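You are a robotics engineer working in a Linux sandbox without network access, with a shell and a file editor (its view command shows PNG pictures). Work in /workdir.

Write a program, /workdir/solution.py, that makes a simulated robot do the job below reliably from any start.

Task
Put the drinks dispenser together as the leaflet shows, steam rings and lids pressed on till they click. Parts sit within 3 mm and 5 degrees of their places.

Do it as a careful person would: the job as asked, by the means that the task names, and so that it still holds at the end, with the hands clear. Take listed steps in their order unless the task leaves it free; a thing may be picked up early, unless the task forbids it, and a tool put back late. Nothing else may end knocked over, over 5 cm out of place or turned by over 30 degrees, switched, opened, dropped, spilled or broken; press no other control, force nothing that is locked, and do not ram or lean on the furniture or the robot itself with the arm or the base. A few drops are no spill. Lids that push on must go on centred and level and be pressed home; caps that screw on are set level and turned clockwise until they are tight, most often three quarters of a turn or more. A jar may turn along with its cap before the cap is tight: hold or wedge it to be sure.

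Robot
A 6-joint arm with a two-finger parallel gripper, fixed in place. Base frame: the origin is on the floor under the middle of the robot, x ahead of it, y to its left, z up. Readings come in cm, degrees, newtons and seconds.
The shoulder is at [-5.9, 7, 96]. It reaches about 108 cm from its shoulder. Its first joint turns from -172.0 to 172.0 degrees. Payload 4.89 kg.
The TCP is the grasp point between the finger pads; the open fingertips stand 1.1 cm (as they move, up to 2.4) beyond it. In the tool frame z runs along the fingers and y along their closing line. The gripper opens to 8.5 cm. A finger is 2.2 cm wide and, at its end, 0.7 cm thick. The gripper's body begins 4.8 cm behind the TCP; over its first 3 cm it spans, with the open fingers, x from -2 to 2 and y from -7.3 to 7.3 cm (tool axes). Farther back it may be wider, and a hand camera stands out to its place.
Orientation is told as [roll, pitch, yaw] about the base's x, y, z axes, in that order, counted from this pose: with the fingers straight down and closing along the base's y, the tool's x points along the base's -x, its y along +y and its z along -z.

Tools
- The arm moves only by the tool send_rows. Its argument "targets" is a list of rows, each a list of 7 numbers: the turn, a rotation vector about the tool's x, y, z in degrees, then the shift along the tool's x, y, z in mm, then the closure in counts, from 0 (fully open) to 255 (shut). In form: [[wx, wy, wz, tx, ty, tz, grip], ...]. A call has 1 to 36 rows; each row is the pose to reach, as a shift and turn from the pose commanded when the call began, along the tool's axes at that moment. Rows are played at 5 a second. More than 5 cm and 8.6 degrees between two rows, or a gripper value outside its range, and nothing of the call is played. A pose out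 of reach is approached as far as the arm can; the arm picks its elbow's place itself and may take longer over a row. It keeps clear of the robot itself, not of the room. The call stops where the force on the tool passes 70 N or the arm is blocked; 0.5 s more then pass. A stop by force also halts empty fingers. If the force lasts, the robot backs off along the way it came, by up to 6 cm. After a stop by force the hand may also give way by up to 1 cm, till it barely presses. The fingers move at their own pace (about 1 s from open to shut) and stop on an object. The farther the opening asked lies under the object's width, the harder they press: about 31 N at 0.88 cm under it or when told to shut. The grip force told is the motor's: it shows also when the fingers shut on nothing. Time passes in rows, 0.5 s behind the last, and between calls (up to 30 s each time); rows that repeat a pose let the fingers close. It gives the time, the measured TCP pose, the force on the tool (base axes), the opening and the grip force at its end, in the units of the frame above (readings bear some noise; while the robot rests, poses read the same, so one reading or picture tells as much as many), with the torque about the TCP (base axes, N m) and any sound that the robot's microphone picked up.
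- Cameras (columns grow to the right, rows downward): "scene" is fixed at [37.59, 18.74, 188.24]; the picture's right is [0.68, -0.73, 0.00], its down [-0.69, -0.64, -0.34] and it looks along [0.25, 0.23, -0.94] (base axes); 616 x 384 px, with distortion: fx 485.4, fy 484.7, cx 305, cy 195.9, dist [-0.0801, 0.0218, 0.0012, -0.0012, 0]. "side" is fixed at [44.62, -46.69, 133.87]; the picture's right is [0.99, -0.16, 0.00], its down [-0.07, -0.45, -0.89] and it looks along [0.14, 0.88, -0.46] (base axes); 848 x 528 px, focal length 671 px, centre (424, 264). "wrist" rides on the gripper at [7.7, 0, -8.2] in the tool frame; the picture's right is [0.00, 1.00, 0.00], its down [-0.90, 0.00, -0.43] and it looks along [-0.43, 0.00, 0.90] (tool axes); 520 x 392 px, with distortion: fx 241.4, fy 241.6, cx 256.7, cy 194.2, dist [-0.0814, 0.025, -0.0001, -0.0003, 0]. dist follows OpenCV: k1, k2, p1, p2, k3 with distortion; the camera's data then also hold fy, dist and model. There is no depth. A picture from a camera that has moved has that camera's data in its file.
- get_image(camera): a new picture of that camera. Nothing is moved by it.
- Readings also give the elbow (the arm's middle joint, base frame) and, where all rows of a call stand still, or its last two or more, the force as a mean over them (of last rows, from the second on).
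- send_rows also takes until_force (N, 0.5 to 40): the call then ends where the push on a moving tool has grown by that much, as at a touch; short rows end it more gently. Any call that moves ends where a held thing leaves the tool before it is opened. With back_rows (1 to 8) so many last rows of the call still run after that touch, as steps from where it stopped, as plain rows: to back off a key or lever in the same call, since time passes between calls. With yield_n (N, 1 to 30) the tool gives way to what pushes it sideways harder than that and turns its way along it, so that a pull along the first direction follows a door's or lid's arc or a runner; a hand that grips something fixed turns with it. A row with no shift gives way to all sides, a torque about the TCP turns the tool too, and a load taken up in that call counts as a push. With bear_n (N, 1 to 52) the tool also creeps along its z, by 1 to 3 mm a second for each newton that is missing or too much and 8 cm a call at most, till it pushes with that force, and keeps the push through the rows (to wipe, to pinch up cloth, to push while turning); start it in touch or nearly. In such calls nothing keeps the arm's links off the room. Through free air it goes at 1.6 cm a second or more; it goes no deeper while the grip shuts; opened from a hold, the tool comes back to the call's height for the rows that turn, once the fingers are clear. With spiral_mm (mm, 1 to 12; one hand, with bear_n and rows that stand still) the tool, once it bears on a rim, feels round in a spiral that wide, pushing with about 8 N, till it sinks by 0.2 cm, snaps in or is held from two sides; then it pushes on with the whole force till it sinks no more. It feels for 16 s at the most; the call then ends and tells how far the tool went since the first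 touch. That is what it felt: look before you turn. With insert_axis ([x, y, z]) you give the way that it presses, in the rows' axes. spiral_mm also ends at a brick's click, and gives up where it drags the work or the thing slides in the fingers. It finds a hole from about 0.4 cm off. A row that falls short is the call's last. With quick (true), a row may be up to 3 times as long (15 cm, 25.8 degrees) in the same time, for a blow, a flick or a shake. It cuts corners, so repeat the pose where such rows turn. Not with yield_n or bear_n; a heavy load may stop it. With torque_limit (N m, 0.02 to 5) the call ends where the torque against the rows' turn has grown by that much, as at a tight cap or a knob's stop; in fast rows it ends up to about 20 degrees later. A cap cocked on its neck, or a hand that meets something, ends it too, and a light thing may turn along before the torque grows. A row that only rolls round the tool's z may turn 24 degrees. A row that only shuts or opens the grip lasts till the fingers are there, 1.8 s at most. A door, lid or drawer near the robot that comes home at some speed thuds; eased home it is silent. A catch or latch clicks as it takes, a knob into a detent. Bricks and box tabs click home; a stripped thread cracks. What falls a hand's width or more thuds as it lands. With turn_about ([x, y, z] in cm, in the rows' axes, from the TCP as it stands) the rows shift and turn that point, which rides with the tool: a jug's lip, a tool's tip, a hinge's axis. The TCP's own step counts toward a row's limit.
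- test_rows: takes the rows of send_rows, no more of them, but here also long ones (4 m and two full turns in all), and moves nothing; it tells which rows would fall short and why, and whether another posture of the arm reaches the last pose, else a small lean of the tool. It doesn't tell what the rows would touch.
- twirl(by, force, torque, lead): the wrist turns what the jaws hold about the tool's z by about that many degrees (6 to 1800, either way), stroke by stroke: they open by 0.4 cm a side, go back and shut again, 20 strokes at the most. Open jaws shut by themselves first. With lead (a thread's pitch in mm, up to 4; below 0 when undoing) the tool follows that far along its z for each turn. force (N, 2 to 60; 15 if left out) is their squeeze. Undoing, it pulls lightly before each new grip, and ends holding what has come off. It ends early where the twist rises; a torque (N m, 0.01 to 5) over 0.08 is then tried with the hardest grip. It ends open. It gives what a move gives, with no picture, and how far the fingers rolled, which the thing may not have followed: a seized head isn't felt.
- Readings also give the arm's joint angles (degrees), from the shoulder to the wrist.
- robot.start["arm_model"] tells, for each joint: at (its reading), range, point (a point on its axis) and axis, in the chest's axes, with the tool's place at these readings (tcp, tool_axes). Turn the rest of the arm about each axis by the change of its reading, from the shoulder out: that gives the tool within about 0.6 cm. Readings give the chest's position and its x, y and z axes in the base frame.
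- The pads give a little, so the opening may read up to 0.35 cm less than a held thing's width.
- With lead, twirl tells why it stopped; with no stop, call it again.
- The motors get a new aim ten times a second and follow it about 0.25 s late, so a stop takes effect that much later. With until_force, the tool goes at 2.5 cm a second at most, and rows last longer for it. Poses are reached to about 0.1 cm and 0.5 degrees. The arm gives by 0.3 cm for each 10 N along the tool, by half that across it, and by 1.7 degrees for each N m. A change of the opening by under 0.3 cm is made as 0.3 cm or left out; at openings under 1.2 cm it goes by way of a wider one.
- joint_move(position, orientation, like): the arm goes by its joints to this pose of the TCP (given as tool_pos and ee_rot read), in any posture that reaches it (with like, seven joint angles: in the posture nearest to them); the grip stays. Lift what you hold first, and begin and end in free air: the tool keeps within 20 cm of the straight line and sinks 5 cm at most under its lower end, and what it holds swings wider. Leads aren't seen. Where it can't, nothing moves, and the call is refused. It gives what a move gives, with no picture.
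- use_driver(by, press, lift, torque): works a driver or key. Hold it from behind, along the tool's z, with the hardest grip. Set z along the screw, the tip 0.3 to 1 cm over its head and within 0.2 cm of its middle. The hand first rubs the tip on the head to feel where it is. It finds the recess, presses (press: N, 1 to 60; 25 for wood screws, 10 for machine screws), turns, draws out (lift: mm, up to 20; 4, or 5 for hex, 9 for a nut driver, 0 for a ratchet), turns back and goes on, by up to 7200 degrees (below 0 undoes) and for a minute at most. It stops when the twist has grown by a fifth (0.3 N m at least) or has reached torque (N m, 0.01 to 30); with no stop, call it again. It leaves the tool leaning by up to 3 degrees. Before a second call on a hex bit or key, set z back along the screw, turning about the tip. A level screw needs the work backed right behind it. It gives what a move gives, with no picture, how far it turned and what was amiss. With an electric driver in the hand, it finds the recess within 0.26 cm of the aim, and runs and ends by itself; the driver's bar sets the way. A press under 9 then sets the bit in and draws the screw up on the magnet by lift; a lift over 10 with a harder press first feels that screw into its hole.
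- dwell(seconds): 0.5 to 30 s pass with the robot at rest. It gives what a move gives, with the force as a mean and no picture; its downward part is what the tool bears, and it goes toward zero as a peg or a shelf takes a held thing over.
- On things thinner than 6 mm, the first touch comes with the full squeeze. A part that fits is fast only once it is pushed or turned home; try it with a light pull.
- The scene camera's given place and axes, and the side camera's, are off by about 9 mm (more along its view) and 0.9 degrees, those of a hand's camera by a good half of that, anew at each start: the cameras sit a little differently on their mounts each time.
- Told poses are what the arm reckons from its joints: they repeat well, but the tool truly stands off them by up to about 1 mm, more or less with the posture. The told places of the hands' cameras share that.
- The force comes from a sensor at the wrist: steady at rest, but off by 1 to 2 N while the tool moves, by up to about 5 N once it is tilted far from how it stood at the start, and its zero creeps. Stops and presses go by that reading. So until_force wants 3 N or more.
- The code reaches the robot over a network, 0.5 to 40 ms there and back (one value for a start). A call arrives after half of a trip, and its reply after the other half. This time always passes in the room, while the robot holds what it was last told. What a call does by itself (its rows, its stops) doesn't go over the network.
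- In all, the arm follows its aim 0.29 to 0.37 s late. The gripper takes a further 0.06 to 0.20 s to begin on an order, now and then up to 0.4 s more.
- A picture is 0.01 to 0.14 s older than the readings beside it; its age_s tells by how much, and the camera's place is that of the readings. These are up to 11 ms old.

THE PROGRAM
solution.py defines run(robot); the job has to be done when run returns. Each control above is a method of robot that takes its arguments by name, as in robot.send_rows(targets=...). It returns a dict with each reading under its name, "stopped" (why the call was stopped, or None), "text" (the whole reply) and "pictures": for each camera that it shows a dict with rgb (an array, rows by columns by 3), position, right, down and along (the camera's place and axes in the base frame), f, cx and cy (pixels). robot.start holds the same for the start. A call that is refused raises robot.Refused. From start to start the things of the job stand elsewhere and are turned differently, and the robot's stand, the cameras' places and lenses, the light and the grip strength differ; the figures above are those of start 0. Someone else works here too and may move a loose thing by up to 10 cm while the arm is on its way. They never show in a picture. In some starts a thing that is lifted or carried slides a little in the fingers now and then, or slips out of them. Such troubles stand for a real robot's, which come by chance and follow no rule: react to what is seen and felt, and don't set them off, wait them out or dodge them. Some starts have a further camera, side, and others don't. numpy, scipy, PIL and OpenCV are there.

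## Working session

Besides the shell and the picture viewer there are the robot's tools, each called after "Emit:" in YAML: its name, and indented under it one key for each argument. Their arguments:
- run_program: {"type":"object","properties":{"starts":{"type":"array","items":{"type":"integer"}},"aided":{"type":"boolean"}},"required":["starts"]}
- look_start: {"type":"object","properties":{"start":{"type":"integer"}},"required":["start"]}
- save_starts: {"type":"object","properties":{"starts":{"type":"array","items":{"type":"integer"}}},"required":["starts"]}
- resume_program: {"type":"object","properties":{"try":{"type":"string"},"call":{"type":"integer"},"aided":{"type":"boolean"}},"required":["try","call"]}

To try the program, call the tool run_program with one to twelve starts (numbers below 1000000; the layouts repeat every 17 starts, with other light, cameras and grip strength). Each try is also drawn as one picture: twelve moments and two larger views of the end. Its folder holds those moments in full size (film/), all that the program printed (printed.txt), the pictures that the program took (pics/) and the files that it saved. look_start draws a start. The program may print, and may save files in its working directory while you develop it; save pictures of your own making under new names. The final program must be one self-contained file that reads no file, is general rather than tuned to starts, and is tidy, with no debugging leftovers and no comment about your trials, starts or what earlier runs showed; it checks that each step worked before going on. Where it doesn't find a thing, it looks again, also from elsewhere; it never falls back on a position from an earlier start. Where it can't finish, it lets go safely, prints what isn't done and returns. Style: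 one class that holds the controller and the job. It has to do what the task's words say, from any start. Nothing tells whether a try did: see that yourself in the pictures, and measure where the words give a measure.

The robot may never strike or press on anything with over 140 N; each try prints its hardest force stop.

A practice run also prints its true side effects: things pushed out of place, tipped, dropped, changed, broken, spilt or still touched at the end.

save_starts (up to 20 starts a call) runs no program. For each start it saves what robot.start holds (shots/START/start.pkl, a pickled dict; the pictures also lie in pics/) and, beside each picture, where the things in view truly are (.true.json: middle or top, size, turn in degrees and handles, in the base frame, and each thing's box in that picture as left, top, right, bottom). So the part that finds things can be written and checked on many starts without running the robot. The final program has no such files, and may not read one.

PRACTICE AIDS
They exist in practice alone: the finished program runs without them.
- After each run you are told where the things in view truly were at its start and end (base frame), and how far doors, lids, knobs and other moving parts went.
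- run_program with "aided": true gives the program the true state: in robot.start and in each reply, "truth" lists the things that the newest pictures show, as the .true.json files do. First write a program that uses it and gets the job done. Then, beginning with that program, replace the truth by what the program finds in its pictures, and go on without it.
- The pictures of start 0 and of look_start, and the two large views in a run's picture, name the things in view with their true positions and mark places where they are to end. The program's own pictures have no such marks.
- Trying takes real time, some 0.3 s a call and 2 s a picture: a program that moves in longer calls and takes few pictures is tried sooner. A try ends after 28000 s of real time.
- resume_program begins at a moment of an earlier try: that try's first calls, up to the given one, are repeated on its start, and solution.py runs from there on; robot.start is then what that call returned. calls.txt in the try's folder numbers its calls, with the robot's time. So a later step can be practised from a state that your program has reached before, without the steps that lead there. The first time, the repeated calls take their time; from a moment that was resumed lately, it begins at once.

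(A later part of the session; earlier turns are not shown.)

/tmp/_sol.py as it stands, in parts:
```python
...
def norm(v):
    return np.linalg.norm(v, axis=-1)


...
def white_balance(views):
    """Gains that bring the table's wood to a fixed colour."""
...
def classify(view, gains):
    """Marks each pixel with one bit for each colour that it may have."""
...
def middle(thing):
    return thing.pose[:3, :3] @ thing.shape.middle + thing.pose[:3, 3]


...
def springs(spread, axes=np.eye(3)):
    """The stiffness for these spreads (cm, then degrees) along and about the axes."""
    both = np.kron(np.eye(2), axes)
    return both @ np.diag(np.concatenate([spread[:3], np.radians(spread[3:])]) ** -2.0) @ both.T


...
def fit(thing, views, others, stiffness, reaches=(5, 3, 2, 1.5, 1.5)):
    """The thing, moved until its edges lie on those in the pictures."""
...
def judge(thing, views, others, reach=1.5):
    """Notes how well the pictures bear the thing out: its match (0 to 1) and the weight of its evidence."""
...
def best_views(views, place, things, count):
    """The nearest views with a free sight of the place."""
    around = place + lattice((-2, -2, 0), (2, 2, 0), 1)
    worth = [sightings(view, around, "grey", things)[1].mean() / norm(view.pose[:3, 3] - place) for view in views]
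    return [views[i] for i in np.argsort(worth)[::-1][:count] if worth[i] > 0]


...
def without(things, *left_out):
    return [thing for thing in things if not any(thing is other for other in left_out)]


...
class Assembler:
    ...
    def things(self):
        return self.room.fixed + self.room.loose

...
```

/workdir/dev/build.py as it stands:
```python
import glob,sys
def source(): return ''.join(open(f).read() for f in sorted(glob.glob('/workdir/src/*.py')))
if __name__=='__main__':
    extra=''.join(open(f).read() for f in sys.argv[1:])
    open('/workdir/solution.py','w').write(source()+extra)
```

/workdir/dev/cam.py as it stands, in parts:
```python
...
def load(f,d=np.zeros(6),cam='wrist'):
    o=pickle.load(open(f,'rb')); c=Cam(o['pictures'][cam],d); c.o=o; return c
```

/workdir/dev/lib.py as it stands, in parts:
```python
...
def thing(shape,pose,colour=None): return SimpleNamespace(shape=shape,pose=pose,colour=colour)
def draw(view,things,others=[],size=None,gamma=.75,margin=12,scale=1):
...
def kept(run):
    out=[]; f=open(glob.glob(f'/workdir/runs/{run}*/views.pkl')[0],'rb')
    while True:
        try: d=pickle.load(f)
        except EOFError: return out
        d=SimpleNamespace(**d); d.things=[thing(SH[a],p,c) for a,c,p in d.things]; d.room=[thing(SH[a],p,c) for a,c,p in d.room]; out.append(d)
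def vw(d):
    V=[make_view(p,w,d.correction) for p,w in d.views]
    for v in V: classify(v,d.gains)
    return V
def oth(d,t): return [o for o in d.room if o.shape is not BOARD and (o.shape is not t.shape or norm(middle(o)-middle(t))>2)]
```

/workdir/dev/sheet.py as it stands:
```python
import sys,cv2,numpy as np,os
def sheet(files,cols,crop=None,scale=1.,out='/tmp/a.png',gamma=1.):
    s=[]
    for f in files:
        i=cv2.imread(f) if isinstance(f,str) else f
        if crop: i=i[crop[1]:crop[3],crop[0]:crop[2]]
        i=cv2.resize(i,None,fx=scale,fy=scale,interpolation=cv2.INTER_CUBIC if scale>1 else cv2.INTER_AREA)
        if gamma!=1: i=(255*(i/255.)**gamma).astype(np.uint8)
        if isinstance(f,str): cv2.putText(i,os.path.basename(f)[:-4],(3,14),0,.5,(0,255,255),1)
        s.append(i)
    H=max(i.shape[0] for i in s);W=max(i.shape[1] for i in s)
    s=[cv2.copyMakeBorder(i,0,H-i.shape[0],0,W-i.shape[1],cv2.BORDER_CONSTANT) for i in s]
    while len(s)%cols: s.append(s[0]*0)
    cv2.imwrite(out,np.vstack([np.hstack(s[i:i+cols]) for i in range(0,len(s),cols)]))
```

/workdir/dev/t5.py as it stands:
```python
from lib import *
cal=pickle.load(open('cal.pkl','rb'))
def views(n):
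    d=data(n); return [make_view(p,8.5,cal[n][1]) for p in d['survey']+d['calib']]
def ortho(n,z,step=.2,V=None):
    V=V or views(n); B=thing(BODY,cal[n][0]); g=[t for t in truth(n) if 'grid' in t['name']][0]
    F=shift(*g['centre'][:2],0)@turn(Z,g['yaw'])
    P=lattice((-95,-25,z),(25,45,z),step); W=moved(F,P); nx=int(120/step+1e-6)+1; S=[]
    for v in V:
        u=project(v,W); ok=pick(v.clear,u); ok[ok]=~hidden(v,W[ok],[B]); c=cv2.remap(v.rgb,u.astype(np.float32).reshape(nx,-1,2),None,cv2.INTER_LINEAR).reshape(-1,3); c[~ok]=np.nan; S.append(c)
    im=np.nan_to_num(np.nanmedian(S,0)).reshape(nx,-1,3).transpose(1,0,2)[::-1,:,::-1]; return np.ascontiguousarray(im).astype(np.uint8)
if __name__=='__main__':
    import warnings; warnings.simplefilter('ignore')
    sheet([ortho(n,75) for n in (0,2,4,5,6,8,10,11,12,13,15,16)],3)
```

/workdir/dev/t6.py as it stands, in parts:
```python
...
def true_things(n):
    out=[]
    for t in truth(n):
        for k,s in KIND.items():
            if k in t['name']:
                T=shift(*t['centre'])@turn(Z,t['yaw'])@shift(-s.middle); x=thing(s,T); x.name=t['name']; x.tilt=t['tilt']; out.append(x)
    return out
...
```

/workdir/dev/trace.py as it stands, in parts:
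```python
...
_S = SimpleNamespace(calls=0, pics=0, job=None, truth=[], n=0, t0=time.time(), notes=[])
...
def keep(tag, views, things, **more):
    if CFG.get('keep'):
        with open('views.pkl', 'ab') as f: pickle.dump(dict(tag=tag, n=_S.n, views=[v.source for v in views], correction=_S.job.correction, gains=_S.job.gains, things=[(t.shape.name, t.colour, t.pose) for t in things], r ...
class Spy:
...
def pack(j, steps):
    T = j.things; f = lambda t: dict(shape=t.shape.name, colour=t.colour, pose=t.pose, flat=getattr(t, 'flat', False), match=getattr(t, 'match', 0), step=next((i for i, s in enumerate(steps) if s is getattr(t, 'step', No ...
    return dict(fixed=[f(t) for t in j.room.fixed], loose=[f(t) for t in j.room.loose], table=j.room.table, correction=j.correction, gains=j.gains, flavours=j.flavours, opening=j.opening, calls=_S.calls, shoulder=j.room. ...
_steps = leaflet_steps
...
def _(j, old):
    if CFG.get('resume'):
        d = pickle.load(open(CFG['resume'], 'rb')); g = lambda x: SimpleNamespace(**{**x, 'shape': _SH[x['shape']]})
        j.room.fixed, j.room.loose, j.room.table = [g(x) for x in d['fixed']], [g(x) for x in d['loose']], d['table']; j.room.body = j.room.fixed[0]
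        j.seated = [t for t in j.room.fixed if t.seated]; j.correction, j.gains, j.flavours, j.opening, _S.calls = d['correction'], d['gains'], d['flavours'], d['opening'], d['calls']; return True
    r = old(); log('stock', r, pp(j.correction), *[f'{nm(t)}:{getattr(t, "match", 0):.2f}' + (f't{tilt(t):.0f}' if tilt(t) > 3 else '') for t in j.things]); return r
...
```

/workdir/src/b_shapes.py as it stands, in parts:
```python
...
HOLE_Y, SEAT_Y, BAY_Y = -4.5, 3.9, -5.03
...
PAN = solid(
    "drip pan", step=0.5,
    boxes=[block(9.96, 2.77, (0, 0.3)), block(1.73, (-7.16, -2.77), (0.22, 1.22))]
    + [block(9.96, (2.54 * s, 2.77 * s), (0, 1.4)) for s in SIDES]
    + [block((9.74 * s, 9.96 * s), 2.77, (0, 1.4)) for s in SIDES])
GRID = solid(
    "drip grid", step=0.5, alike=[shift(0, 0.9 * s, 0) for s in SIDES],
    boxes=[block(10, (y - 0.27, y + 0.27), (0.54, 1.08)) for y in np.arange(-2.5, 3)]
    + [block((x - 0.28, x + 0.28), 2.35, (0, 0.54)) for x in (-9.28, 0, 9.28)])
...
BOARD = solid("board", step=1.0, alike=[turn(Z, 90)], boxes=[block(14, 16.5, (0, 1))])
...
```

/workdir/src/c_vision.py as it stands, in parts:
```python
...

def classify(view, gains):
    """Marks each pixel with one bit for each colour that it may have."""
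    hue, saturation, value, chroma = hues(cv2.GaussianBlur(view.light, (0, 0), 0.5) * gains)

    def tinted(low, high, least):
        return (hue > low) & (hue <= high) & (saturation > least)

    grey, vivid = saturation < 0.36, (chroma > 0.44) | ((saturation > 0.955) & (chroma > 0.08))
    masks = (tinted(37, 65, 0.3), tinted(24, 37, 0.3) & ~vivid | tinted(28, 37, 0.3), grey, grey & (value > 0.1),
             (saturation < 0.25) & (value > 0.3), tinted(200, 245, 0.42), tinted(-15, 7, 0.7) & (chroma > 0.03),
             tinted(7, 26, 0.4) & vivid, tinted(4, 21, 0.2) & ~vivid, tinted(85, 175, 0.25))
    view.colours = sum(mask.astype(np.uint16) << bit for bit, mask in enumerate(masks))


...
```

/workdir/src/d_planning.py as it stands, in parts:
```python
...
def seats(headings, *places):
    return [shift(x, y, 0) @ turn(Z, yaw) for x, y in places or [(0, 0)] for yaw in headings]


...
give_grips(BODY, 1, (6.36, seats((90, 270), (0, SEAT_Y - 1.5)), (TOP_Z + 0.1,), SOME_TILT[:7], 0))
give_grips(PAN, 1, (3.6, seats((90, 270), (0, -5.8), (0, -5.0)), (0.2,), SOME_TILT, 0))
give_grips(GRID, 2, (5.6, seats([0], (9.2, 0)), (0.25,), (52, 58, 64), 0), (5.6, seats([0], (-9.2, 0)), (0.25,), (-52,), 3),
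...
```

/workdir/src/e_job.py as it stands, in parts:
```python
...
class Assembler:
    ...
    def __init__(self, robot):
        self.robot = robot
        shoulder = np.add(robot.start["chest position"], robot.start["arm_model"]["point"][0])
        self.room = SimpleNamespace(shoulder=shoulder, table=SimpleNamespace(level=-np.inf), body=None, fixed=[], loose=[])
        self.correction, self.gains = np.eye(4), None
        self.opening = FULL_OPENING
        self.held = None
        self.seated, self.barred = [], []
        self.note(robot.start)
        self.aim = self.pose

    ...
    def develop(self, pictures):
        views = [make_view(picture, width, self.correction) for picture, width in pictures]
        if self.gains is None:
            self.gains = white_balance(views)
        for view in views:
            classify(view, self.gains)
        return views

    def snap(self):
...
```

```bash
cd /workdir/dev; cat t6.py | head -30; cat > blur.py <<'E'
from t6 import *
def blur_of(views):
    out=[]
    for v in views:
        g=v.light.mean(2)
        fine,co=(norm(np.dstack(np.gradient(x))) for x in (g,cv2.GaussianBlur(g,(0,0),1.5)))
        k=v.clear&(co>np.quantile(co[v.clear],.99)); out.append((fine[k]/co[k]).mean())
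    return 1.5/np.sqrt(np.median(out)**2-1)
def sharpen(v,s,n):
    x=v.light.copy()
    for _ in range(n): x+=cv2.GaussianBlur(v.light-cv2.GaussianBlur(x,(0,0),s),(0,0),s*.6)
    v.light=np.maximum(x,0)
for n in map(int,sys.argv[1:]):
    K=[thing(SH[a],p,c) for a,c,p in pickle.load(open(f'known/known{n}.pkl','rb'))]; K=[k for k in K if k.shape is not BOARD]; TT=true_things(n); s=''
    for mode in (0,2,5):
        V=views(n); g=white_balance(V[:12]); b=blur_of(V)
        for v in V: classify(v,g)
        if mode and b>1.05:
            for v in V: sharpen(v,np.sqrt(b*b-1),mode)
        ms=[];es=[]
        for t in K[2:]:
            if t.shape in (PAN,GRID): continue
            o=without(K,t); W=best_views(V,middle(t),o,3); r=judge(fit(t,W,o,springs((1,1,.5,.5,.5,10))),W,o); ms.append(r.match)
        s+=f' | {np.mean(ms):.2f} min{np.min(ms):.2f} body{judge(K[0],V[12:],K[1:]).match:.2f} b{blur_of(V):.2f}'
    print(n,f'{b:.2f}',s,flush=True)
E
(python blur.py 14 12 8 3 13 > /tmp/o1 & python blur.py 9 11 1 16 10 > /tmp/o2; wait; cat /tmp/o1 /tmp/o2)
```

```text
from t5 import *
from collections import defaultdict
S=defaultdict(list)
KIND={'pan':PAN,'grid':GRID,'nozzle':NOZZLE,'funnel':FUNNEL,'canister':CANISTER,'stirrer':STIRRER,'ring':RING}
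def true_things(n):
    out=[]
    for t in truth(n):
        for k,s in KIND.items():
            if k in t['name']:
                T=shift(*t['centre'])@turn(Z,t['yaw'])@shift(-s.middle); x=thing(s,T); x.name=t['name']; x.tilt=t['tilt']; out.append(x)
    return out
if __name__=='__main__':
  for n in range(17):
    V=views(n); B=thing(BODY,cal[n][0]); TT=true_things(n); g=[t for t in TT if t.shape is GRID][0].pose
    px=np.concatenate([v.rgb[::4,::4][v.clear[::4,::4]] for v in V[:12]]); hsv=cv2.cvtColor(px[None]/255,cv2.COLOR_RGB2HSV)[0]
    m=np.median(px[(hsv[:,0]>38)&(hsv[:,0]<75)&(hsv[:,1]>.18)&(hsv[:,2]>.35)],0); gain=np.array([1,.925,.71])/m
    sets=[(t.name,moved(t.pose,t.shape.skin),t) for t in TT if t.tilt<3]+[('body',moved(B.pose,BODY.skin[(BODY.skin[:,2]>12)|(BODY.skin[:,1]>0)]),B)]
    sets+=[('table',moved(g,lattice((-20,22,-1),(15,32,-1),1.5)),None),('table',moved(g,lattice((-92,-16,-1),(-82,10,-1),1.5)),None),('board',moved(g,lattice((-13,-11,0),(12,-9.5,0),.7)),None),('board',moved(g,lattice((-70,-7,0),(-48,0,0),1)),None)]
    sets+=[('holder',moved(g,along_circle(np.array([7.9,6.6,1.15]),1.3,.3)[:,0]),None)]
    for name,P,t in sets:
        for v in V:
            u=project(v,P); k=pick(v.clear,u); k[k]=~hidden(v,P[k],TT+[B]); S[name].append(pick(v.rgb,u[k])*gain)
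  for name,c in S.items():
    c=np.concatenate(c).astype(np.float32); h=cv2.cvtColor(c[None],cv2.COLOR_RGB2HSV)[0]; h[:,0]=(h[:,0]+40)%360-40; q=[10,25,50,75,90]
    print(f'{name:16}',np.percentile(h[:,0],q).round(0),np.percentile(h[:,1],q),np.percentile(h[:,2],q))Traceback (most recent call last):
  File "/workdir/dev/blur.py", line 24, in <module>
    s+=f' | {np.mean(ms):.2f} min{np.min(ms):.2f} body{judge(K[0],V[12:],K[1:]).match:.2f} b{blur_of(V):.2f}'
                                                       ~~~~~^^^^^^^^^^^^^^^^^^^
  File "/tmp/_sol.py", line 562, in judge
    yes, seen = sightings(view, skin, thing.colour, [thing] + cover)
                ~~~~~~~~~^^^^^^^^^^^^^^^^^^^^^^^^^^^^^^^^^^^^^^^^^^^
  File "/tmp/_sol.py", line 551, in sightings
    return seen & has_colour(view, pixels, *colour.split()), seen
                                            ^^^^^^^^^^^^
AttributeError: 'NoneType' object has no attribute 'split'
Traceback (most recent call last):
  File "/workdir/dev/blur.py", line 24, in <module>
    s+=f' | {np.mean(ms):.2f} min{np.min(ms):.2f} body{judge(K[0],V[12:],K[1:]).match:.2f} b{blur_of(V):.2f}'
                                                       ~~~~~^^^^^^^^^^^^^^^^^^^
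  File "/tmp/_sol.py", line 562, in judge
    yes, seen = sightings(view, skin, thing.colour, [thing] + cover)
                ~~~~~~~~~^^^^^^^^^^^^^^^^^^^^^^^^^^^^^^^^^^^^^^^^^^^
  File "/tmp/_sol.py", line 551, in sightings
    return seen & has_colour(view, pixels, *colour.split()), seen
                                            ^^^^^^^^^^^^
AttributeError: 'NoneType' object has no attribute 'split'
```

```bash
cd /workdir/dev; export OMP_NUM_THREADS=1 OPENBLAS_NUM_THREADS=1; sed -i "s/thing(SH\[a\],p,c) for/thing(SH[a],p,c or 'grey') for/" blur.py; (python blur.py 14 12 8 3 13 > /tmp/o1 & python blur.py 9 11 1 16 10 > /tmp/o2; wait; cat /tmp/o1 /tmp/o2)
```

```text
14 1.32  | 0.57 min0.40 body0.57 b1.32 | 0.65 min0.48 body0.66 b1.07 | 0.68 min0.53 body0.69 b0.99
12 1.30  | 0.53 min0.28 body0.55 b1.30 | 0.60 min0.35 body0.63 b1.11 | 0.62 min0.38 body0.65 b1.05
8 1.50  | 0.54 min0.42 body0.60 b1.50 | 0.61 min0.50 body0.68 b1.20 | 0.65 min0.55 body0.71 b1.06
3 1.22  | 0.67 min0.52 body0.64 b1.22 | 0.72 min0.58 body0.71 b1.01 | 0.74 min0.60 body0.73 b0.98
13 1.10  | 0.71 min0.56 body0.72 b1.10 | 0.73 min0.59 body0.74 b1.01 | 0.74 min0.59 body0.74 b1.01
9 1.45  | 0.55 min0.36 body0.52 b1.45 | 0.64 min0.43 body0.61 b1.20 | 0.68 min0.46 body0.65 b1.07
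11 1.11  | 0.63 min0.41 body0.66 b1.11 | 0.67 min0.46 body0.70 b1.00 | 0.67 min0.46 body0.70 b1.00
1 1.40  | 0.57 min0.35 body0.61 b1.40 | 0.63 min0.43 body0.68 b1.14 | 0.66 min0.46 body0.71 b1.05
16 0.98  | 0.72 min0.38 body0.76 b0.98 | 0.72 min0.38 body0.76 b0.98 | 0.72 min0.38 body0.76 b0.98
10 1.06  | 0.71 min0.53 body0.74 b1.06 | 0.72 min0.53 body0.74 b1.04 | 0.72 min0.53 body0.74 b1.04
```

```bash
cd /workdir; python - <<'E'
p='src/c_vision.py'; s=open(p).read()
def R(a,b):
    global s
    assert a in s,a
    s=s.replace(a,b)
R('''def classify(view, gains):''','''def excess_blur(views):
    """How much wider than one pixel the strongest edges are."""
    ratios = []
    for view in views:
        grey = view.light.mean(2)
        fine, coarse = (norm(np.dstack(np.gradient(image))) for image in (grey, cv2.GaussianBlur(grey, (0, 0), 1.5)))
        strong = view.clear & (coarse > np.quantile(coarse[view.clear], 0.99))
        ratios.append((fine[strong] / coarse[strong]).mean())
    return np.sqrt(np.clip(1.5 ** 2 / max(np.median(ratios) ** 2 - 1, 0.1) - 1, 0.02, 2))


def sharpen(view, blur):
    blurred = view.light
    for _ in range(5):
        view.light = view.light + cv2.GaussianBlur(blurred - cv2.GaussianBlur(view.light, (0, 0), blur), (0, 0), 0.6 * blur)


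def classify(view, gains):''')
open(p,'w').write(s)
p='src/e_job.py'; s=open(p).read()
R("self.correction, self.gains = np.eye(4), None","self.correction, self.gains, self.blur = np.eye(4), None, None")
R("self.gains = white_balance(views)","self.gains, self.blur = white_balance(views), excess_blur(views)")
R("            classify(view, self.gains)\n","            classify(view, self.gains)\n            sharpen(view, self.blur)\n")
open(p,'w').write(s)
p='src/d_planning.py'; s=open(p).read()
R("(3.6, seats((90, 270), (0, -5.8), (0, -5.0))","(3.5, seats((90, 270), (0, -5.9), (0, -5.0))")
open(p,'w').write(s)
p='dev/trace.py'; s=open(p).read()
R("gains=_S.job.gains,","gains=_S.job.gains, blur=_S.job.blur,")
R("gains=j.gains,","gains=j.gains, blur=j.blur,")
R("_S.calls = d['correction'],","_S.calls = d['correction'],")
R("d['calls']; return True","d['calls']; j.blur = d['blur']; return True")
open(p,'w').write(s)
p='dev/lib.py'; s=open(p).read()
R("    for v in V: classify(v,d.gains)\n","    for v in V: classify(v,d.gains); sharpen(v,d.blur)\n")
open(p,'w').write(s)
p='dev/t8.py'; s=open(p).read()
R("    for v in V: classify(v,g)\n","    b=excess_blur(V[:12])\n    for v in V: classify(v,g); sharpen(v,b)\n")
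open(p,'w').write(s)
E
echo '{"stop":3,"errors":2,"keep":1,"verbose":0}' > dev/cfg.json; python dev/build.py dev/trace.py
```

```text
(no output)
```

Emit:
run_program:
  starts: [16,14]
  aided: true

```text
start 16: the program ran to its end; ended at 381 s after 223 calls; force stops 0; side effects: none; picture: runs/014_start16/film.png
truly, at the start (base frame, cm): drinks dispenser body middle [65.6, 43.0, 81.9], turned -45.0 degrees; drip pan middle [92.5, 26.7, 75.7], turned -45.0 degrees; drip grid middle [84.3, 19.9, 75.5], turned -45.0 degrees; red nozzle middle [81.3, 39.1, 75.2], turned -140.0 degrees; mixing funnel middle [73.1, 21.5, 76.7], turned -45.0 degrees; orange canister middle [55.2, 61.5, 78.3], turned -45.0 degrees; powder stirrer middle [32.7, 67.0, 77.8], turned -148.0 degrees; red nozzle middle [96.0, 8.6, 75.6], turned 66.0 degrees; mixing funnel middle [79.5, 15.1, 76.7], turned -45.0 degrees; cocoa canister middle [48.8, 67.9, 78.3], turned -45.0 degrees; powder stirrer middle [40.9, 60.0, 77.8], turned -45.0 degrees; red nozzle middle [103.4, 16.8, 75.6], turned 46.0 degrees; mixing funnel middle [85.8, 8.8, 76.7], turned -45.0 degrees; tea canister middle [42.4, 74.2, 78.3], turned -45.0 degrees; powder stirrer middle [44.6, 47.0, 77.8], turned -111.0 degrees; steam ring middle [68.3, 16.7, 75.7], turned -45.0 degrees
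truly, at the end (base frame, cm): drinks dispenser body middle [65.6, 43.0, 81.9], turned -45.0 degrees; drip pan middle [60.5, 37.9, 75.9], turned -45.0 degrees; drip grid middle [62.1, 39.5, 76.5], turned -45.0 degrees; red nozzle middle [81.3, 39.1, 75.2], turned -140.0 degrees; mixing funnel middle [73.1, 21.5, 76.7], turned -45.0 degrees; orange canister middle [55.2, 61.5, 78.3], turned -45.0 degrees; powder stirrer middle [32.7, 67.0, 77.8], turned -148.0 degrees; red nozzle middle [56.9, 45.3, 85.1], turned 106.0 degrees; mixing funnel middle [79.5, 15.1, 76.7], turned -45.0 degrees; cocoa canister middle [48.8, 67.9, 78.3], turned -45.0 degrees; powder stirrer middle [40.9, 60.0, 77.8], turned -45.0 degrees; red nozzle middle [103.4, 16.8, 75.6], turned 46.0 degrees; mixing funnel middle [85.8, 8.8, 76.7], turned -45.0 degrees; tea canister middle [42.4, 74.2, 78.3], turned -45.0 degrees; powder stirrer middle [44.6, 47.0, 77.8], turned -111.0 degrees; steam ring middle [68.3, 16.7, 75.7], turned -45.0 degrees
The dispenser is assembled.
t381 real510 2:part not found

start 14: the program ran to its end; ended at 349 s after 219 calls; force stops 2, the hardest at 83 N; side effects: none; picture: runs/014_start14/film.png
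truly, at the start (base frame, cm): drinks dispenser body middle [57.6, 50.3, 81.9], turned -51.0 degrees; drip pan middle [81.9, 30.3, 75.7], turned -45.0 degrees; drip grid middle [73.7, 23.5, 75.5], turned -45.0 degrees; red nozzle middle [69.4, 38.7, 76.6], turned -120.0 degrees; mixing funnel middle [62.5, 25.0, 76.7], turned -45.0 degrees; orange canister middle [44.5, 65.1, 78.3], turned -45.0 degrees; powder stirrer middle [24.0, 80.0, 76.8], turned 141.0 degrees; red nozzle middle [89.8, 16.8, 75.6], turned -122.0 degrees; mixing funnel middle [68.9, 18.7, 76.7], turned -45.0 degrees; cocoa canister middle [38.2, 71.4, 78.3], turned -45.0 degrees; powder stirrer middle [28.2, 62.4, 77.8], turned -137.0 degrees; red nozzle middle [74.9, 11.1, 76.6], turned 48.0 degrees; mixing funnel middle [81.6, 8.6, 75.7], turned -107.0 degrees; tea canister middle [31.8, 77.8, 78.3], turned -45.0 degrees; powder stirrer middle [40.8, 36.8, 76.8], turned 64.0 degrees; steam ring middle [57.7, 20.2, 75.7], turned -45.0 degrees
truly, at the end (base frame, cm): drinks dispenser body middle [56.6, 51.5, 82.3], turned -71.0 degrees; drip pan middle [49.4, 49.0, 76.7], turned -71.0 degrees; drip grid middle [41.5, 41.3, 74.5], turned -37.0 degrees; red nozzle middle [69.4, 38.7, 76.6], turned -120.0 degrees; mixing funnel middle [62.5, 25.0, 76.7], turned -45.0 degrees; orange canister middle [44.2, 65.6, 78.3], turned -45.0 degrees; powder stirrer middle [23.5, 80.4, 76.8], turned 142.0 degrees; red nozzle middle [89.8, 16.8, 75.6], turned -122.0 degrees; mixing funnel middle [69.4, 14.8, 76.7], turned -44.0 degrees; cocoa canister middle [37.8, 71.9, 78.3], turned -45.0 degrees; powder stirrer middle [27.8, 62.9, 77.8], turned -137.0 degrees; red nozzle middle [74.9, 11.1, 76.6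], turned 48.0 degrees; mixing funnel middle [81.6, 8.6, 75.7], turned -107.0 degrees; tea canister middle [31.4, 78.2, 78.3], turned -45.0 degrees; powder stirrer middle [40.9, 35.9, 76.8], turned 64.0 degrees; steam ring middle [57.7, 20.2, 75.7], turned -45.0 degrees
ABORT
t349 real475 1:the part slipped out; 1:no hold on the part; 1:no hold on the part
```

```bash
cd /workdir/runs; cut -c1-260 014_start16/log.txt; echo; cut -c1-300 014_start14/log.txt
```

```text
  55.1 c38 stock True [ 0.24  0.41  0.64  0.2   0.25 -0.15] body:0.75 leaflet:0.76t60 board:0.62 board:0.69 holder:0.67 holder:0.70 holder:0.67 canister:0.60 canister:0.57 canister:0.61 lid:0.62t14 lid:0.62 lid:0.54 ring:0.60 ring:0.58 ring:0.59 nozzle:0.58 no
  55.1 c38 body in reach True
  55.1 c38 == step 0 drip pan real96
  89.1 c42  refit nozzle 2 m0.67 flat [ 0.03 -0.16 -0.  ] true[-0.21  0.01 -0.02] 
  89.1 c42  refit nozzle 2 m0.67 flat [ 0.02 -0.13  0.  ] true[-0.15  0.01 -0.02] 
  89.1 c42  refit nozzle 2 m0.39 flat [-0.01 -0.19  0.  ] true[-0.07  0.12 -0.03] #2
  89.1 c42  refit grid 2 m0.72 flat [-0.01 -0.2  -0.  ] true[-0.15  0.07 -0.06] 
  89.1 c42  refit funnel 2 m0.73 flat [-0.   -0.17  0.  ] true[-0.23  0.1  -0.02] 
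  89.1 c42  refit funnel 2 m0.70 flat [-0.02 -0.16  0.  ] true[-0.15  0.07 -0.02] 
  89.1 c42  refit funnel 2 m0.47 flat [-0.09 -0.2  -0.  ] true[-0.16  0.17 -0.02] #4
  89.1 c42  refit pan 2 m0.67 flat [ 0.05 -0.09 -0.  ] true[-0.24 -0.17 -0.02] 
  89.1 c42 grasp pan grey final=True cost2.5 w3.5 lean10 phi10 st73
  99.3 c49  refit pan 1 m0.68 flat [-0.13 -0.11 -0.  ] true[-0.11 -0.06 -0.02] #5
 109.2 c56  width 3.6
 120.9 c63  body False [0. 0. 0. 0.] m0.06
 120.9 c63  hold pan m0.62 w3.6 [-0.07  0.01 -0.  ] [-0.04 -1.09 -0.15] true[-0.12 -0.13 -0.02] #6
 120.9 c63  seat [0. 0. 0.]
 128.7 c69    > {'until_force': 5} joints allow a turn about the tool's z of: [200.0, -150.0] | stopped in row 8: the force on the tool changed by as much as was asked; the commanded pose now lies on the row's line, as far along as the tool got [-1.1  1.4 -1. 
 130.7 c69  feel short 0.68 [ 0.   -0.02 -0.68]
 130.7 c69  lead_in False tool-way [-0.02 -0.99  0.68]
 138.5 c75  body False [0. 0. 0. 0.] m0.06
 138.5 c75  hold pan m0.62 w3.6 [-0.04 -0.01 -0.02] [ 0.43 -0.57 -0.1 ] true[-0.16 -0.11  0.03] #7
 138.5 c75  seat [0. 0. 0.]
 150.8 c82  lead_in True tool-way [-0.04  0.02  0.02]
 158.2 c89  body True [-0.04  0.1   0.03  0.15] m0.52
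 158.2 c89  refit pan 1 m0.63 tilt0 [-0.11 -0.08  0.01] true[-0.14  0.03 -0.03] #8
 158.2 c89  home? True [-0.02 -0.24 -0.01  0.1   0.19  0.23]
 158.2 c89 == step 1 drip grid real223
 167.8 c94  refit ring 2 m0.57 flat [-0.18 -0.32 -0.  ] true[-0.06  0.2  -0.02] 
 167.8 c94  refit ring 2 m0.59 tilt3 [ 0.01 -0.09 -0.08]  
 167.8 c94  refit nozzle 2 m0.71 flat [-0.04 -0.   -0.  ] true[-0.12  0.01 -0.02] 
 167.8 c94  refit funnel 2 m0.69 flat [-0.03  0.04  0.  ] true[-0.2   0.07 -0.02] 
 167.8 c94  refit funnel 2 m0.64 flat [-0.04  0.01  0.  ] true[-0.11  0.05 -0.02] 
 167.8 c94  refit funnel 2 m0.72 flat [-0.14 -0.16  0.  ] true[-0.11  0.13 -0.02] 
 167.8 c94  refit grid 2 m0.73 flat [-0.1   0.09 -0.  ] true[-0.05 -0.02 -0.06] 
 167.8 c94 grasp grid grey final=False cost16.7 w5.6 lean0 phi0 st68
 176.9 c101  refit grid 1 m0.72 flat [ 0.05  0.04 -0.  ] true[-0.09 -0.06 -0.06] #9
 187.7 c108  width 5.6
 197.9 c115  body True [-0.04 -0.04 -0.01 -0.2 ] m0.63
 197.9 c115  hold grid m0.67 w5.6 [-0.03 -0.08 -0.09] [ 0.25 -0.02  0.  ] true[-0.14 -0.09  0.03] #10
 202.6 c117  feel short 0.18 [ 0.02 -0.06 -0.16]
 206.0 c119 == step 1 drip grid real282
 212.3 c124  refit lid 2 m0.68 flat [-0.02 -0.03 -0.  ]  
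 212.3 c124  refit grid 2 m0.66 flat [-0.04  0.03 -0.  ] true[-0.09  0.01 -0.09] 
 212.3 c124 grasp grid grey final=True cost8.2 w5.6 lean52 phi52 st58
 222.7 c131  refit grid 1 m0.75 flat [0.05 0.06 0.  ] true[-0.13 -0.05 -0.09] #11
 232.6 c138  width 5.6
 242.7 c145  body True [-0.1  -0.01 -0.02 -0.38] m0.49
 242.7 c145  hold grid m0.67 w5.6 [-0.03  0.   -0.02] [-0.3  -0.34  0.34] true[-0.16 -0.15  0.03] #12
 242.7 c145  seat [-0.   -0.16  0.55]
 253.7 c151  lead_in True tool-way [-0.02 -0.    0.02]
 286.5 c168  body True [0.1  0.01 0.02 0.59] m0.61
 286.5 c168  refit grid 1 m0.81 tilt0 [ 0.03 -0.06 -0.03] true[-0.   -0.03 -0.13] #13
 286.5 c168  home? True [ -0.09  -0.04  -0.06   0.41   0.23 179.  ]
 286.5 c168 == step 2 nozzle real382
 299.5 c173  refit nozzle 2 m0.40 tilt84 [ 0.06 -0.09 -0.05] true[-0.15  0.02  0.02] #15
 311.6 c181  refit nozzle 6 m0.34 flat [ 0.06 -0.12 -0.  ] true[-0.14  0.04 -0.03] #17
 311.6 c181 !! part not found
 311.6 c181 == step 2 nozzle real409
 319.0 c185  refit funnel 2 m0.60 flat [-0.1  -0.14  0.  ] true[-0.11  0.21 -0.02] 
 319.0 c185  refit nozzle 2 m0.57 flat [-0.1  -0.15  0.  ] true[-0.02  0.15 -0.02] 
 319.0 c185 grasp nozzle red final=True cost1.0 w2.8 lean15 phi15 st75
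 328.0 c192  refit nozzle 1 m0.54 flat [-0.    0.03 -0.  ] true[-0.02  0.12 -0.02] #18
 338.6 c199  width 2.73
 350.4 c206  body True [ 0.06 -0.05  0.02 -0.22] m0.63
 350.4 c206  hold nozzle m0.32 w2.73 [ 0.01 -0.01 -0.08] [-0.13  4.22  0.04] true[ 0.05  0.06 -0.1 ] #19
 350.4 c206  seat [0. 0. 0.]
 356.8 c212    > {'until_force': 5} joints allow a turn about the tool's z of: [140.0, -200.0] | stopped in row 9: the force on the tool changed by as much as was asked; the commanded pose now lies on the row's line, as far along as the tool got [-1.2  1.7 -1.
 359.1 c212  feel short 1.43 [ 0.11 -0.04 -1.42]
 359.1 c213    > {'bear_n': 8} mean force: [-1.79, 1.36, 5.09] | joints allow a turn about the tool's z of: [140.0, -200.0] | the tool went since the first touch: [-0.1, -0.12, -0.05] | stopped in row 5: it sank and bears again, or is held from two sides; the 
 369.4 c214  lead_in True tool-way [-0.05 -0.14 -0.1 ]
 377.0 c221  body True [-0.03  0.03 -0.02  0.04] m0.69
 377.0 c221  refit nozzle 1 m0.44 tilt0 [-0.14 -0.01 -0.02] true[ 0.02  0.02 -0.05] #20
 377.0 c221  home? True [-0.08 -0.13  0.    0.37  0.18 89.96]

  55.4 c38 stock True [-0.12  0.64 -0.09 -0.15  0.19 -0.07] body:0.72 leaflet:0.81t60 board:0.76 board:0.54 holder:0.61 holder:0.70 holder:0.67 canister:0.60 canister:0.55 canister:0.55 lid:0.59 lid:0.62t10 lid:0.58 ring:0.64 ring:0.61 ring:0.58t18 nozzle:0.61 nozzle:0.50 nozzle:0.46 pan:0.58 grid:0
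  55.4 c38 body in reach True
  55.4 c38 == step 0 drip pan real101
  91.7 c42  refit nozzle 2 m0.60 flat [ 0.05 -0.1   0.  ] true[-0.01 -0.09  0.08] 
  91.7 c42  refit nozzle 2 m0.42 tilt7 [ 0.13 -0.07 -0.18] true[0.02 0.   0.26] #2
  91.7 c42  refit grid 2 m0.71 flat [ 0.05 -0.05  0.  ] true[0.04 0.06 0.04] 
  91.7 c42  refit funnel 2 m0.60 flat [-0.13 -0.16  0.  ] true[0.07 0.08 0.08] 
  91.7 c42  refit funnel 2 m0.62 flat [-0.09 -0.09  0.  ] true[0.07 0.06 0.08] 
  91.7 c42  refit pan 2 m0.64 flat [-0.01 -0.04 -0.  ] true[ 0.09 -0.02  0.08] 
  91.7 c42 grasp pan grey final=True cost2.5 w3.5 lean10 phi10 st63
 102.0 c49  refit pan 1 m0.56 flat [-0.02  0.05 -0.  ] true[ 0.11 -0.08  0.08] #3
 111.5 c56  width 3.6
 123.7 c63  body False [0. 0. 0. 0.] m0.05
 123.7 c63  hold pan m0.54 w3.6 [-0.15  0.01  0.11] [-0.5  -0.83 -0.01] true[-0.03 -0.13  0.1 ] #4
 123.7 c63  seat [0. 0. 0.]
 131.1 c69    > {'until_force': 5} joints allow a turn about the tool's z of: [180.0, -160.0] | stopped in row 8: the force on the tool changed by as much as was asked; the commanded pose now lies on the row's line, as far along as the tool got [-0.6  0.4 -0.1]
 133.3 c69  feel short 0.71 [-0.02  0.   -0.71]
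 133.3 c69  lead_in False tool-way [ 0.02 -0.98  0.71]
 140.8 c75  body False [0. 0. 0. 0.] m0.08
 140.8 c75  hold pan m0.52 w3.6 [-0.08 -0.01 -0.03] [ 0.67 -0.66 -0.29] true[-0.09 -0.14  0.14] #5
 140.8 c75  seat [0. 0. 0.]
 153.0 c82  lead_in True tool-way [-0.01 -0.    0.08]
 159.8 c89  body True [-0.03  0.16  0.01  0.24] m0.42
 159.8 c89  refit pan 1 m0.63 tilt1 [-0.16 -0.06 -0.  ] true[ 0.07 -0.1   0.08] #6
 159.8 c89  home? False [-0.05 -0.33 -0.03 -0.41 -0.16  0.15]
 167.5 c94  refit canister 2 m0.62 flat [-0.01  0.03  0.  ] true[0.09 0.03 0.08] 
 167.5 c94  refit lid 2 m0.61 tilt11 [ 0.    0.03 -0.04]  
 167.5 c94  refit nozzle 2 m0.00 flat [ 0.  0. -0.] true[ 0.15 -0.06  0.08] #8
 167.5 c94  refit stirrer 2 m0.74 flat [ 0.03 -0.05  0.  ] true[-0.03  0.1   0.08] 
 167.5 c94  refit pan 2 m0.64 tilt2 [-0.12 -0.15  0.11] true[ 0.03 -0.01 -0.03] 
 167.5 c94  home? False [ 0.07 -0.33  0.16  1.69 -0.73 -0.58]
 167.5 c94 == step 0 drip pan real235
 172.9 c98  refit canister 2 m0.61 flat [-0.01 -0.02 -0.  ] true[0.09 0.05 0.08] 
 172.9 c98  refit lid 2 m0.60 tilt11 [-0.03 -0.   -0.  ]  
 172.9 c98  refit nozzle 2 m0.00 flat [ 0.  0. -0.] true[ 0.15 -0.06  0.08] #10
 172.9 c98  refit stirrer 2 m0.74 flat [-0.02  0.    0.  ] true[-0.01  0.1   0.08] 
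 172.9 c98  refit pan 2 m0.63 tilt3 [ 0.   -0.03  0.03] true[ 0.03  0.02 -0.05] 
 172.9 c98 grasp pan grey final=True cost1.3 w3.5 lean13 phi10 st44
 181.2 c105  refit pan 1 m0.50 tilt2 [-0.18 -0.03 -0.01] true[ 0.21  0.05 -0.05] #11
 191.0 c112  width 3.6
 198.2 c119  body False [0. 0. 0. 0.] m0.09
 198.2 c119  hold pan m0.54 w3.6 [-0.38  0.01  0.21] [-0.74 -0.08  0.31] true[-0.04 -0.1   0.09] #12
 198.2 c119  seat [0. 0. 0.]
 208.3 c124  lead_in True tool-way [ 0.01  0.02 -0.  ]
 214.9 c131  body True [-0.1  -0.04 -0.01  0.07] m0.41
 214.9 c131  refit pan 1 m0.49 tilt1 [-0.13 -0.08  0.  ] true[ 0.12 -0.09  0.06] #13
 214.9 c131  home? True [ 0.03 -0.12 -0.   -0.27 -0.38  1.02]
 214.9 c131 == step 1 drip grid real297
 223.4 c136  refit ring 2 m0.00 flat [ 0.  0. -0.] true[-0.08 -0.03  0.08] #15
 223.4 c136  refit ring 2 m0.55 tilt3 [-0.24  0.03  0.24]  #17
 223.4 c136  refit nozzle 2 m0.57 flat [-0.04  0.06 -0.  ] true[ 0.03 -0.15  0.08] 
 223.4 c136  refit nozzle 2 m0.57 flat [ 0.04 -0.02 -0.  ] true[ 0.11 -0.04  0.08] 
 223.4 c136  refit nozzle 2 m0.54 flat [ 0.   -0.02 -0.  ] true[ 0.01 -0.05  0.08] #19
 223.4 c136  refit funnel 2 m0.72 flat [ 0.03 -0.01  0.  ] true[-0.01 -0.1   0.08] 
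 223.4 c136  refit funnel 2 m0.70 flat [ 0.    0.11 -0.  ] true[ 0.06 -0.03  0.08] 
 223.4 c136  refit funnel 2 m0.68 flat [ 0.    0.06 -0.  ] true[0.07 0.   0.08] 
 223.4 c136  refit grid 2 m0.78 flat [-0.04  0.08 -0.  ] true[ 0.09 -0.01  0.04] 
 223.4 c136 grasp grid grey final=False cost16.5 w5.6 lean0 phi0 st64
 233.2 c143  refit grid 1 m0.69 flat [-0.04  0.01 -0.  ] true[ 0.12 -0.03  0.04] #20
 243.6 c150  width 5.59
 253.6 c157  body True [ 0.06 -0.13  0.02 -0.19] m0.62
 253.6 c157  hold grid m0.58 w5.59 [-0.09  0.01 -0.03] [-0.08 -0.49 -0.09] true[ 0.1  -0.1   0.16] #21
 256.0 c159    > {'until_force': 5} joints allow a turn about the tool's z of: [90.0, -250.0] | stopped in row 8: the force on the tool changed by as much as was asked; the commanded pose now lies on the row's line, as far along as the tool got [ 0.3 -0.1 -0.4]
 258.4 c159  feel short 0.18 [-0.06  0.02 -0.17]
 261.5 c161 == step 1 drip grid real359
 268.7 c166  refit canister 2 m0.61 flat [0.08 0.04 0.  ] true[0.01 0.01 0.08] 
 268.7 c166  refit stirrer 2 m0.69 flat [-0.02  0.08 -0.  ] true[0.01 0.02 0.08] 
 268.7 c166  refit grid 2 m0.66 flat [ 0.1  -0.06 -0.  ] true[ 0.09 -0.02  0.03] 
 268.7 c166 grasp grid grey final=True cost8.1 w5.6 lean52 phi52 st61
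 279.5 c173  refit grid 1 m0.75 flat [-0.09  0.03  0.  ] true[ 0.18 -0.05  0.03] #22
 289.2 c180  width 5.59
 298.8 c187  body True [-0.04 -0.02 -0.01 -0.22] m0.41
 298.8 c187  hold grid m0.35 w5.59 [-0.8  -0.1   0.63] [ 0.14 -5.94 -0.63] true[ 0.16 -0.34 -0.94] #23
 298.8 c187  seat [-0.06 -0.09  1.04]
 298.8 c188    > {'until_force': 5} joints allow a turn about the tool's z of: [130.0, -210.0] | stopped in row 8: the force on the tool changed by as much as was asked; the commanded pose now lies on the row's line, as far along as the tool got [ 1.6 -1.5 -0.9]
 301.0 c188  feel short 6.78 [ 5.07  4.46 -0.51]
 301.0 c188  lead_in False tool-way [ 0.25 -6.75  1.6 ]
 301.0 c189    > {} joints allow a turn about the tool's z of: [130.0, -210.0] | stopped in row 6: the held thing left the tool; the commanded pose is now the measured one [ 1.  -1.7 -0.6]
 302.6 c189 !! the part slipped out
 302.6 c189 == step 1 drip grid real411
 313.6 c194  refit lid 2 m0.24 tilt11 [-0.19  0.12  0.01]  #25
 313.6 c194  refit stirrer 2 m0.64 flat [ 0.14 -0.96  0.  ] true[-0.03  0.08  0.08] 
 313.6 c194  refit grid 2 m0.16 tilt7 [-0.01 -0.09 -0.19]  #27
 313.6 c194 grasp grid grey final=False cost17.6 w5.6 lean0 phi0 st44
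 320.9 c198    > {} joints allow a turn about the tool's z of: [110.0, -230.0] | stops so far: 1, the hardest at 70 N | stopped in row 2: the force on the tool passed its limit at 70 N (the readings are from after the stop); the commanded pose is now the measured one [-3.7 -2.7  4. ]
 323.9 c201  refit grid 1 m0.63 flat [-0.09  0.02  0.  ] true[0.12 0.01 0.04] #28
 324.8 c203    > {'until_force': 5} joints allow a turn about the tool's z of: [110.0, -230.0] | stops so far: 1, the hardest at 70 N | stopped in row 3: the force on the tool changed by as much as was asked; the commanded pose now lies on the row's line, as far along as the tool got [-3.8 -3.3  5.2
 325.8 c203  feel short 7.06 [ 0.14  0.05 -7.06]
 327.7 c204 !! no hold on the part
 327.7 c204 == step 1 drip grid real445
 335.1 c209  refit lid 2 m0.17 tilt11 [ 0.14  0.11 -0.31]  #30
 335.1 c209  refit stirrer 2 m0.67 flat [-0.02  0.06 -0.  ] true[-0.    0.02  0.08] 
 335.1 c209  refit grid 2 m0.67 flat [0.08 0.04 0.  ] true[ 0.04 -0.03  0.04] 
 335.1 c209 grasp grid grey final=False cost17.6 w5.6 lean0 phi0 st44
 344.6 c215    > {} joints allow a turn about the tool's z of: [290.0, -50.0] | stops so far: 2, the hardest at 83 N | stopped in row 2: the force on the tool passed its limit at 83 N (the readings are from after the stop); the commanded pose is now the measured one [-3.3 -5.1  2.9]
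 345.4 c216  refit grid 1 m0.72 flat [-0.17  0.02  0.  ] true[ 0.2  -0.05  0.04] #31
 346.6 c218    > {'until_force': 5} joints allow a turn about the tool's z of: [290.0, -50.0] | stops so far: 2, the hardest at 83 N | stopped in row 2: the force on the tool changed by as much as was asked; the commanded pose now lies on the row's line, as far along as the tool got [-3.  -2.4  2.8]
 347.6 c218  feel short 6.95 [ 0.19 -0.09 -6.95]
 349.4 c219 !! no hold on the part
```

View /workdir/runs/014_start14/film.png

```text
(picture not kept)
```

```bash
cd /workdir/runs/014_start14; sed -n 186,220p calls.txt | cut -c1-330; cd /workdir/dev; python - <<'E'
from sheet import sheet
import glob
sheet([glob.glob(f'/workdir/runs/014_start14/dbg/{n:03}*')[0] for n in (23,28,31,4)]+[glob.glob(f'/workdir/runs/014_start16/dbg/{n:03}*')[0] for n in (12,19)],3,scale=.55)
E
```

```text
186 298.8 s send_rows
187 298.8 s get_image
188 301.0 s send_rows
189 302.6 s send_rows
190 308.3 s send_rows
191 309.9 s send_rows
192 310.0 s get_image
193 313.6 s send_rows
194 313.6 s get_image
195 316.4 s send_rows
196 320.1 s send_rows
197 320.9 s send_rows
198 322.0 s send_rows
199 322.8 s send_rows
200 323.9 s send_rows
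201 323.9 s get_image
202 324.8 s send_rows
203 325.8 s send_rows
204 327.7 s send_rows
205 329.5 s send_rows
206 331.4 s send_rows
207 331.4 s get_image
208 335.1 s send_rows
209 335.1 s get_image
210 337.4 s send_rows
211 341.9 s send_rows
212 342.7 s send_rows
213 343.7 s send_rows
214 344.6 s send_rows
215 345.4 s send_rows
216 345.5 s get_image
217 346.6 s send_rows
218 347.6 s send_rows
219 349.4 s send_rows
```

View /tmp/a.png

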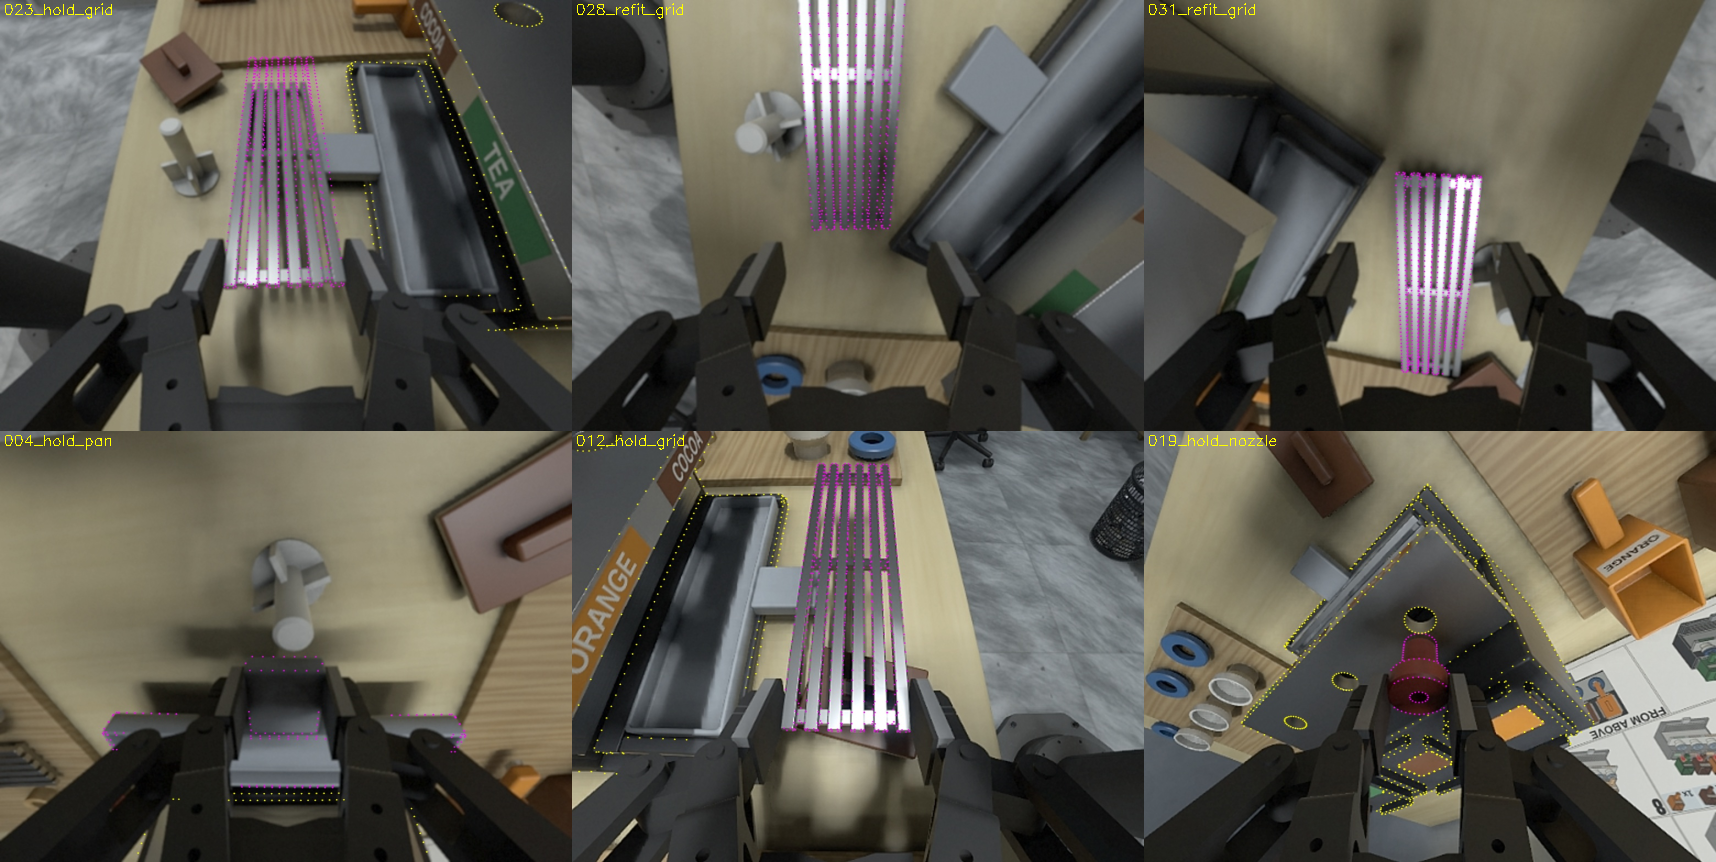

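```bash
cd /workdir/dev; cat > vk.py <<'E'
from lib import *
K=kept(sys.argv[1]); ims=[]
if len(sys.argv)==2:
    for i,d in enumerate(K): print(i,d.tag,d.things[0].shape.name.split()[-1],len(d.views),f'#{d.n}',end='; ')
else:
    for a in sys.argv[2:]:
        d=K[int(a)]
        for v in vw(d)[:2]:
            im=draw(v,[d.room[0],d.things[0]],[],scale=1.1); cv2.putText(im,a,(3,14),0,.5,(0,255,255),1); ims.append(im)
    sheet(ims,3)
E
python vk.py 014_start14 | tail -c 600
```

```text
efit pan 2 #10; 20 refit pan 1 #11; 21 hold pan 1 #12; 22 refit pan 1 #13; 23 refit ring 2 #15; 24 refit ring 2 #17; 25 refit nozzle 2 #17; 26 refit nozzle 2 #17; 27 refit nozzle 2 #19; 28 refit funnel 2 #19; 29 refit funnel 2 #19; 30 refit funnel 2 #19; 31 refit grid 2 #19; 32 refit grid 1 #20; 33 hold grid 1 #21; 34 refit canister 2 #21; 35 refit stirrer 2 #21; 36 refit grid 2 #21; 37 refit grid 1 #22; 38 hold grid 1 #23; 39 refit lid 2 #25; 40 refit stirrer 2 #25; 41 refit grid 2 #27; 42 refit grid 1 #28; 43 refit lid 2 #30; 44 refit stirrer 2 #30; 45 refit grid 2 #30; 46 refit grid 1 #31; 
```

```bash
cd /workdir/dev; python vk.py 014_start14 41 42 45 46
```

```text
(no output)
```

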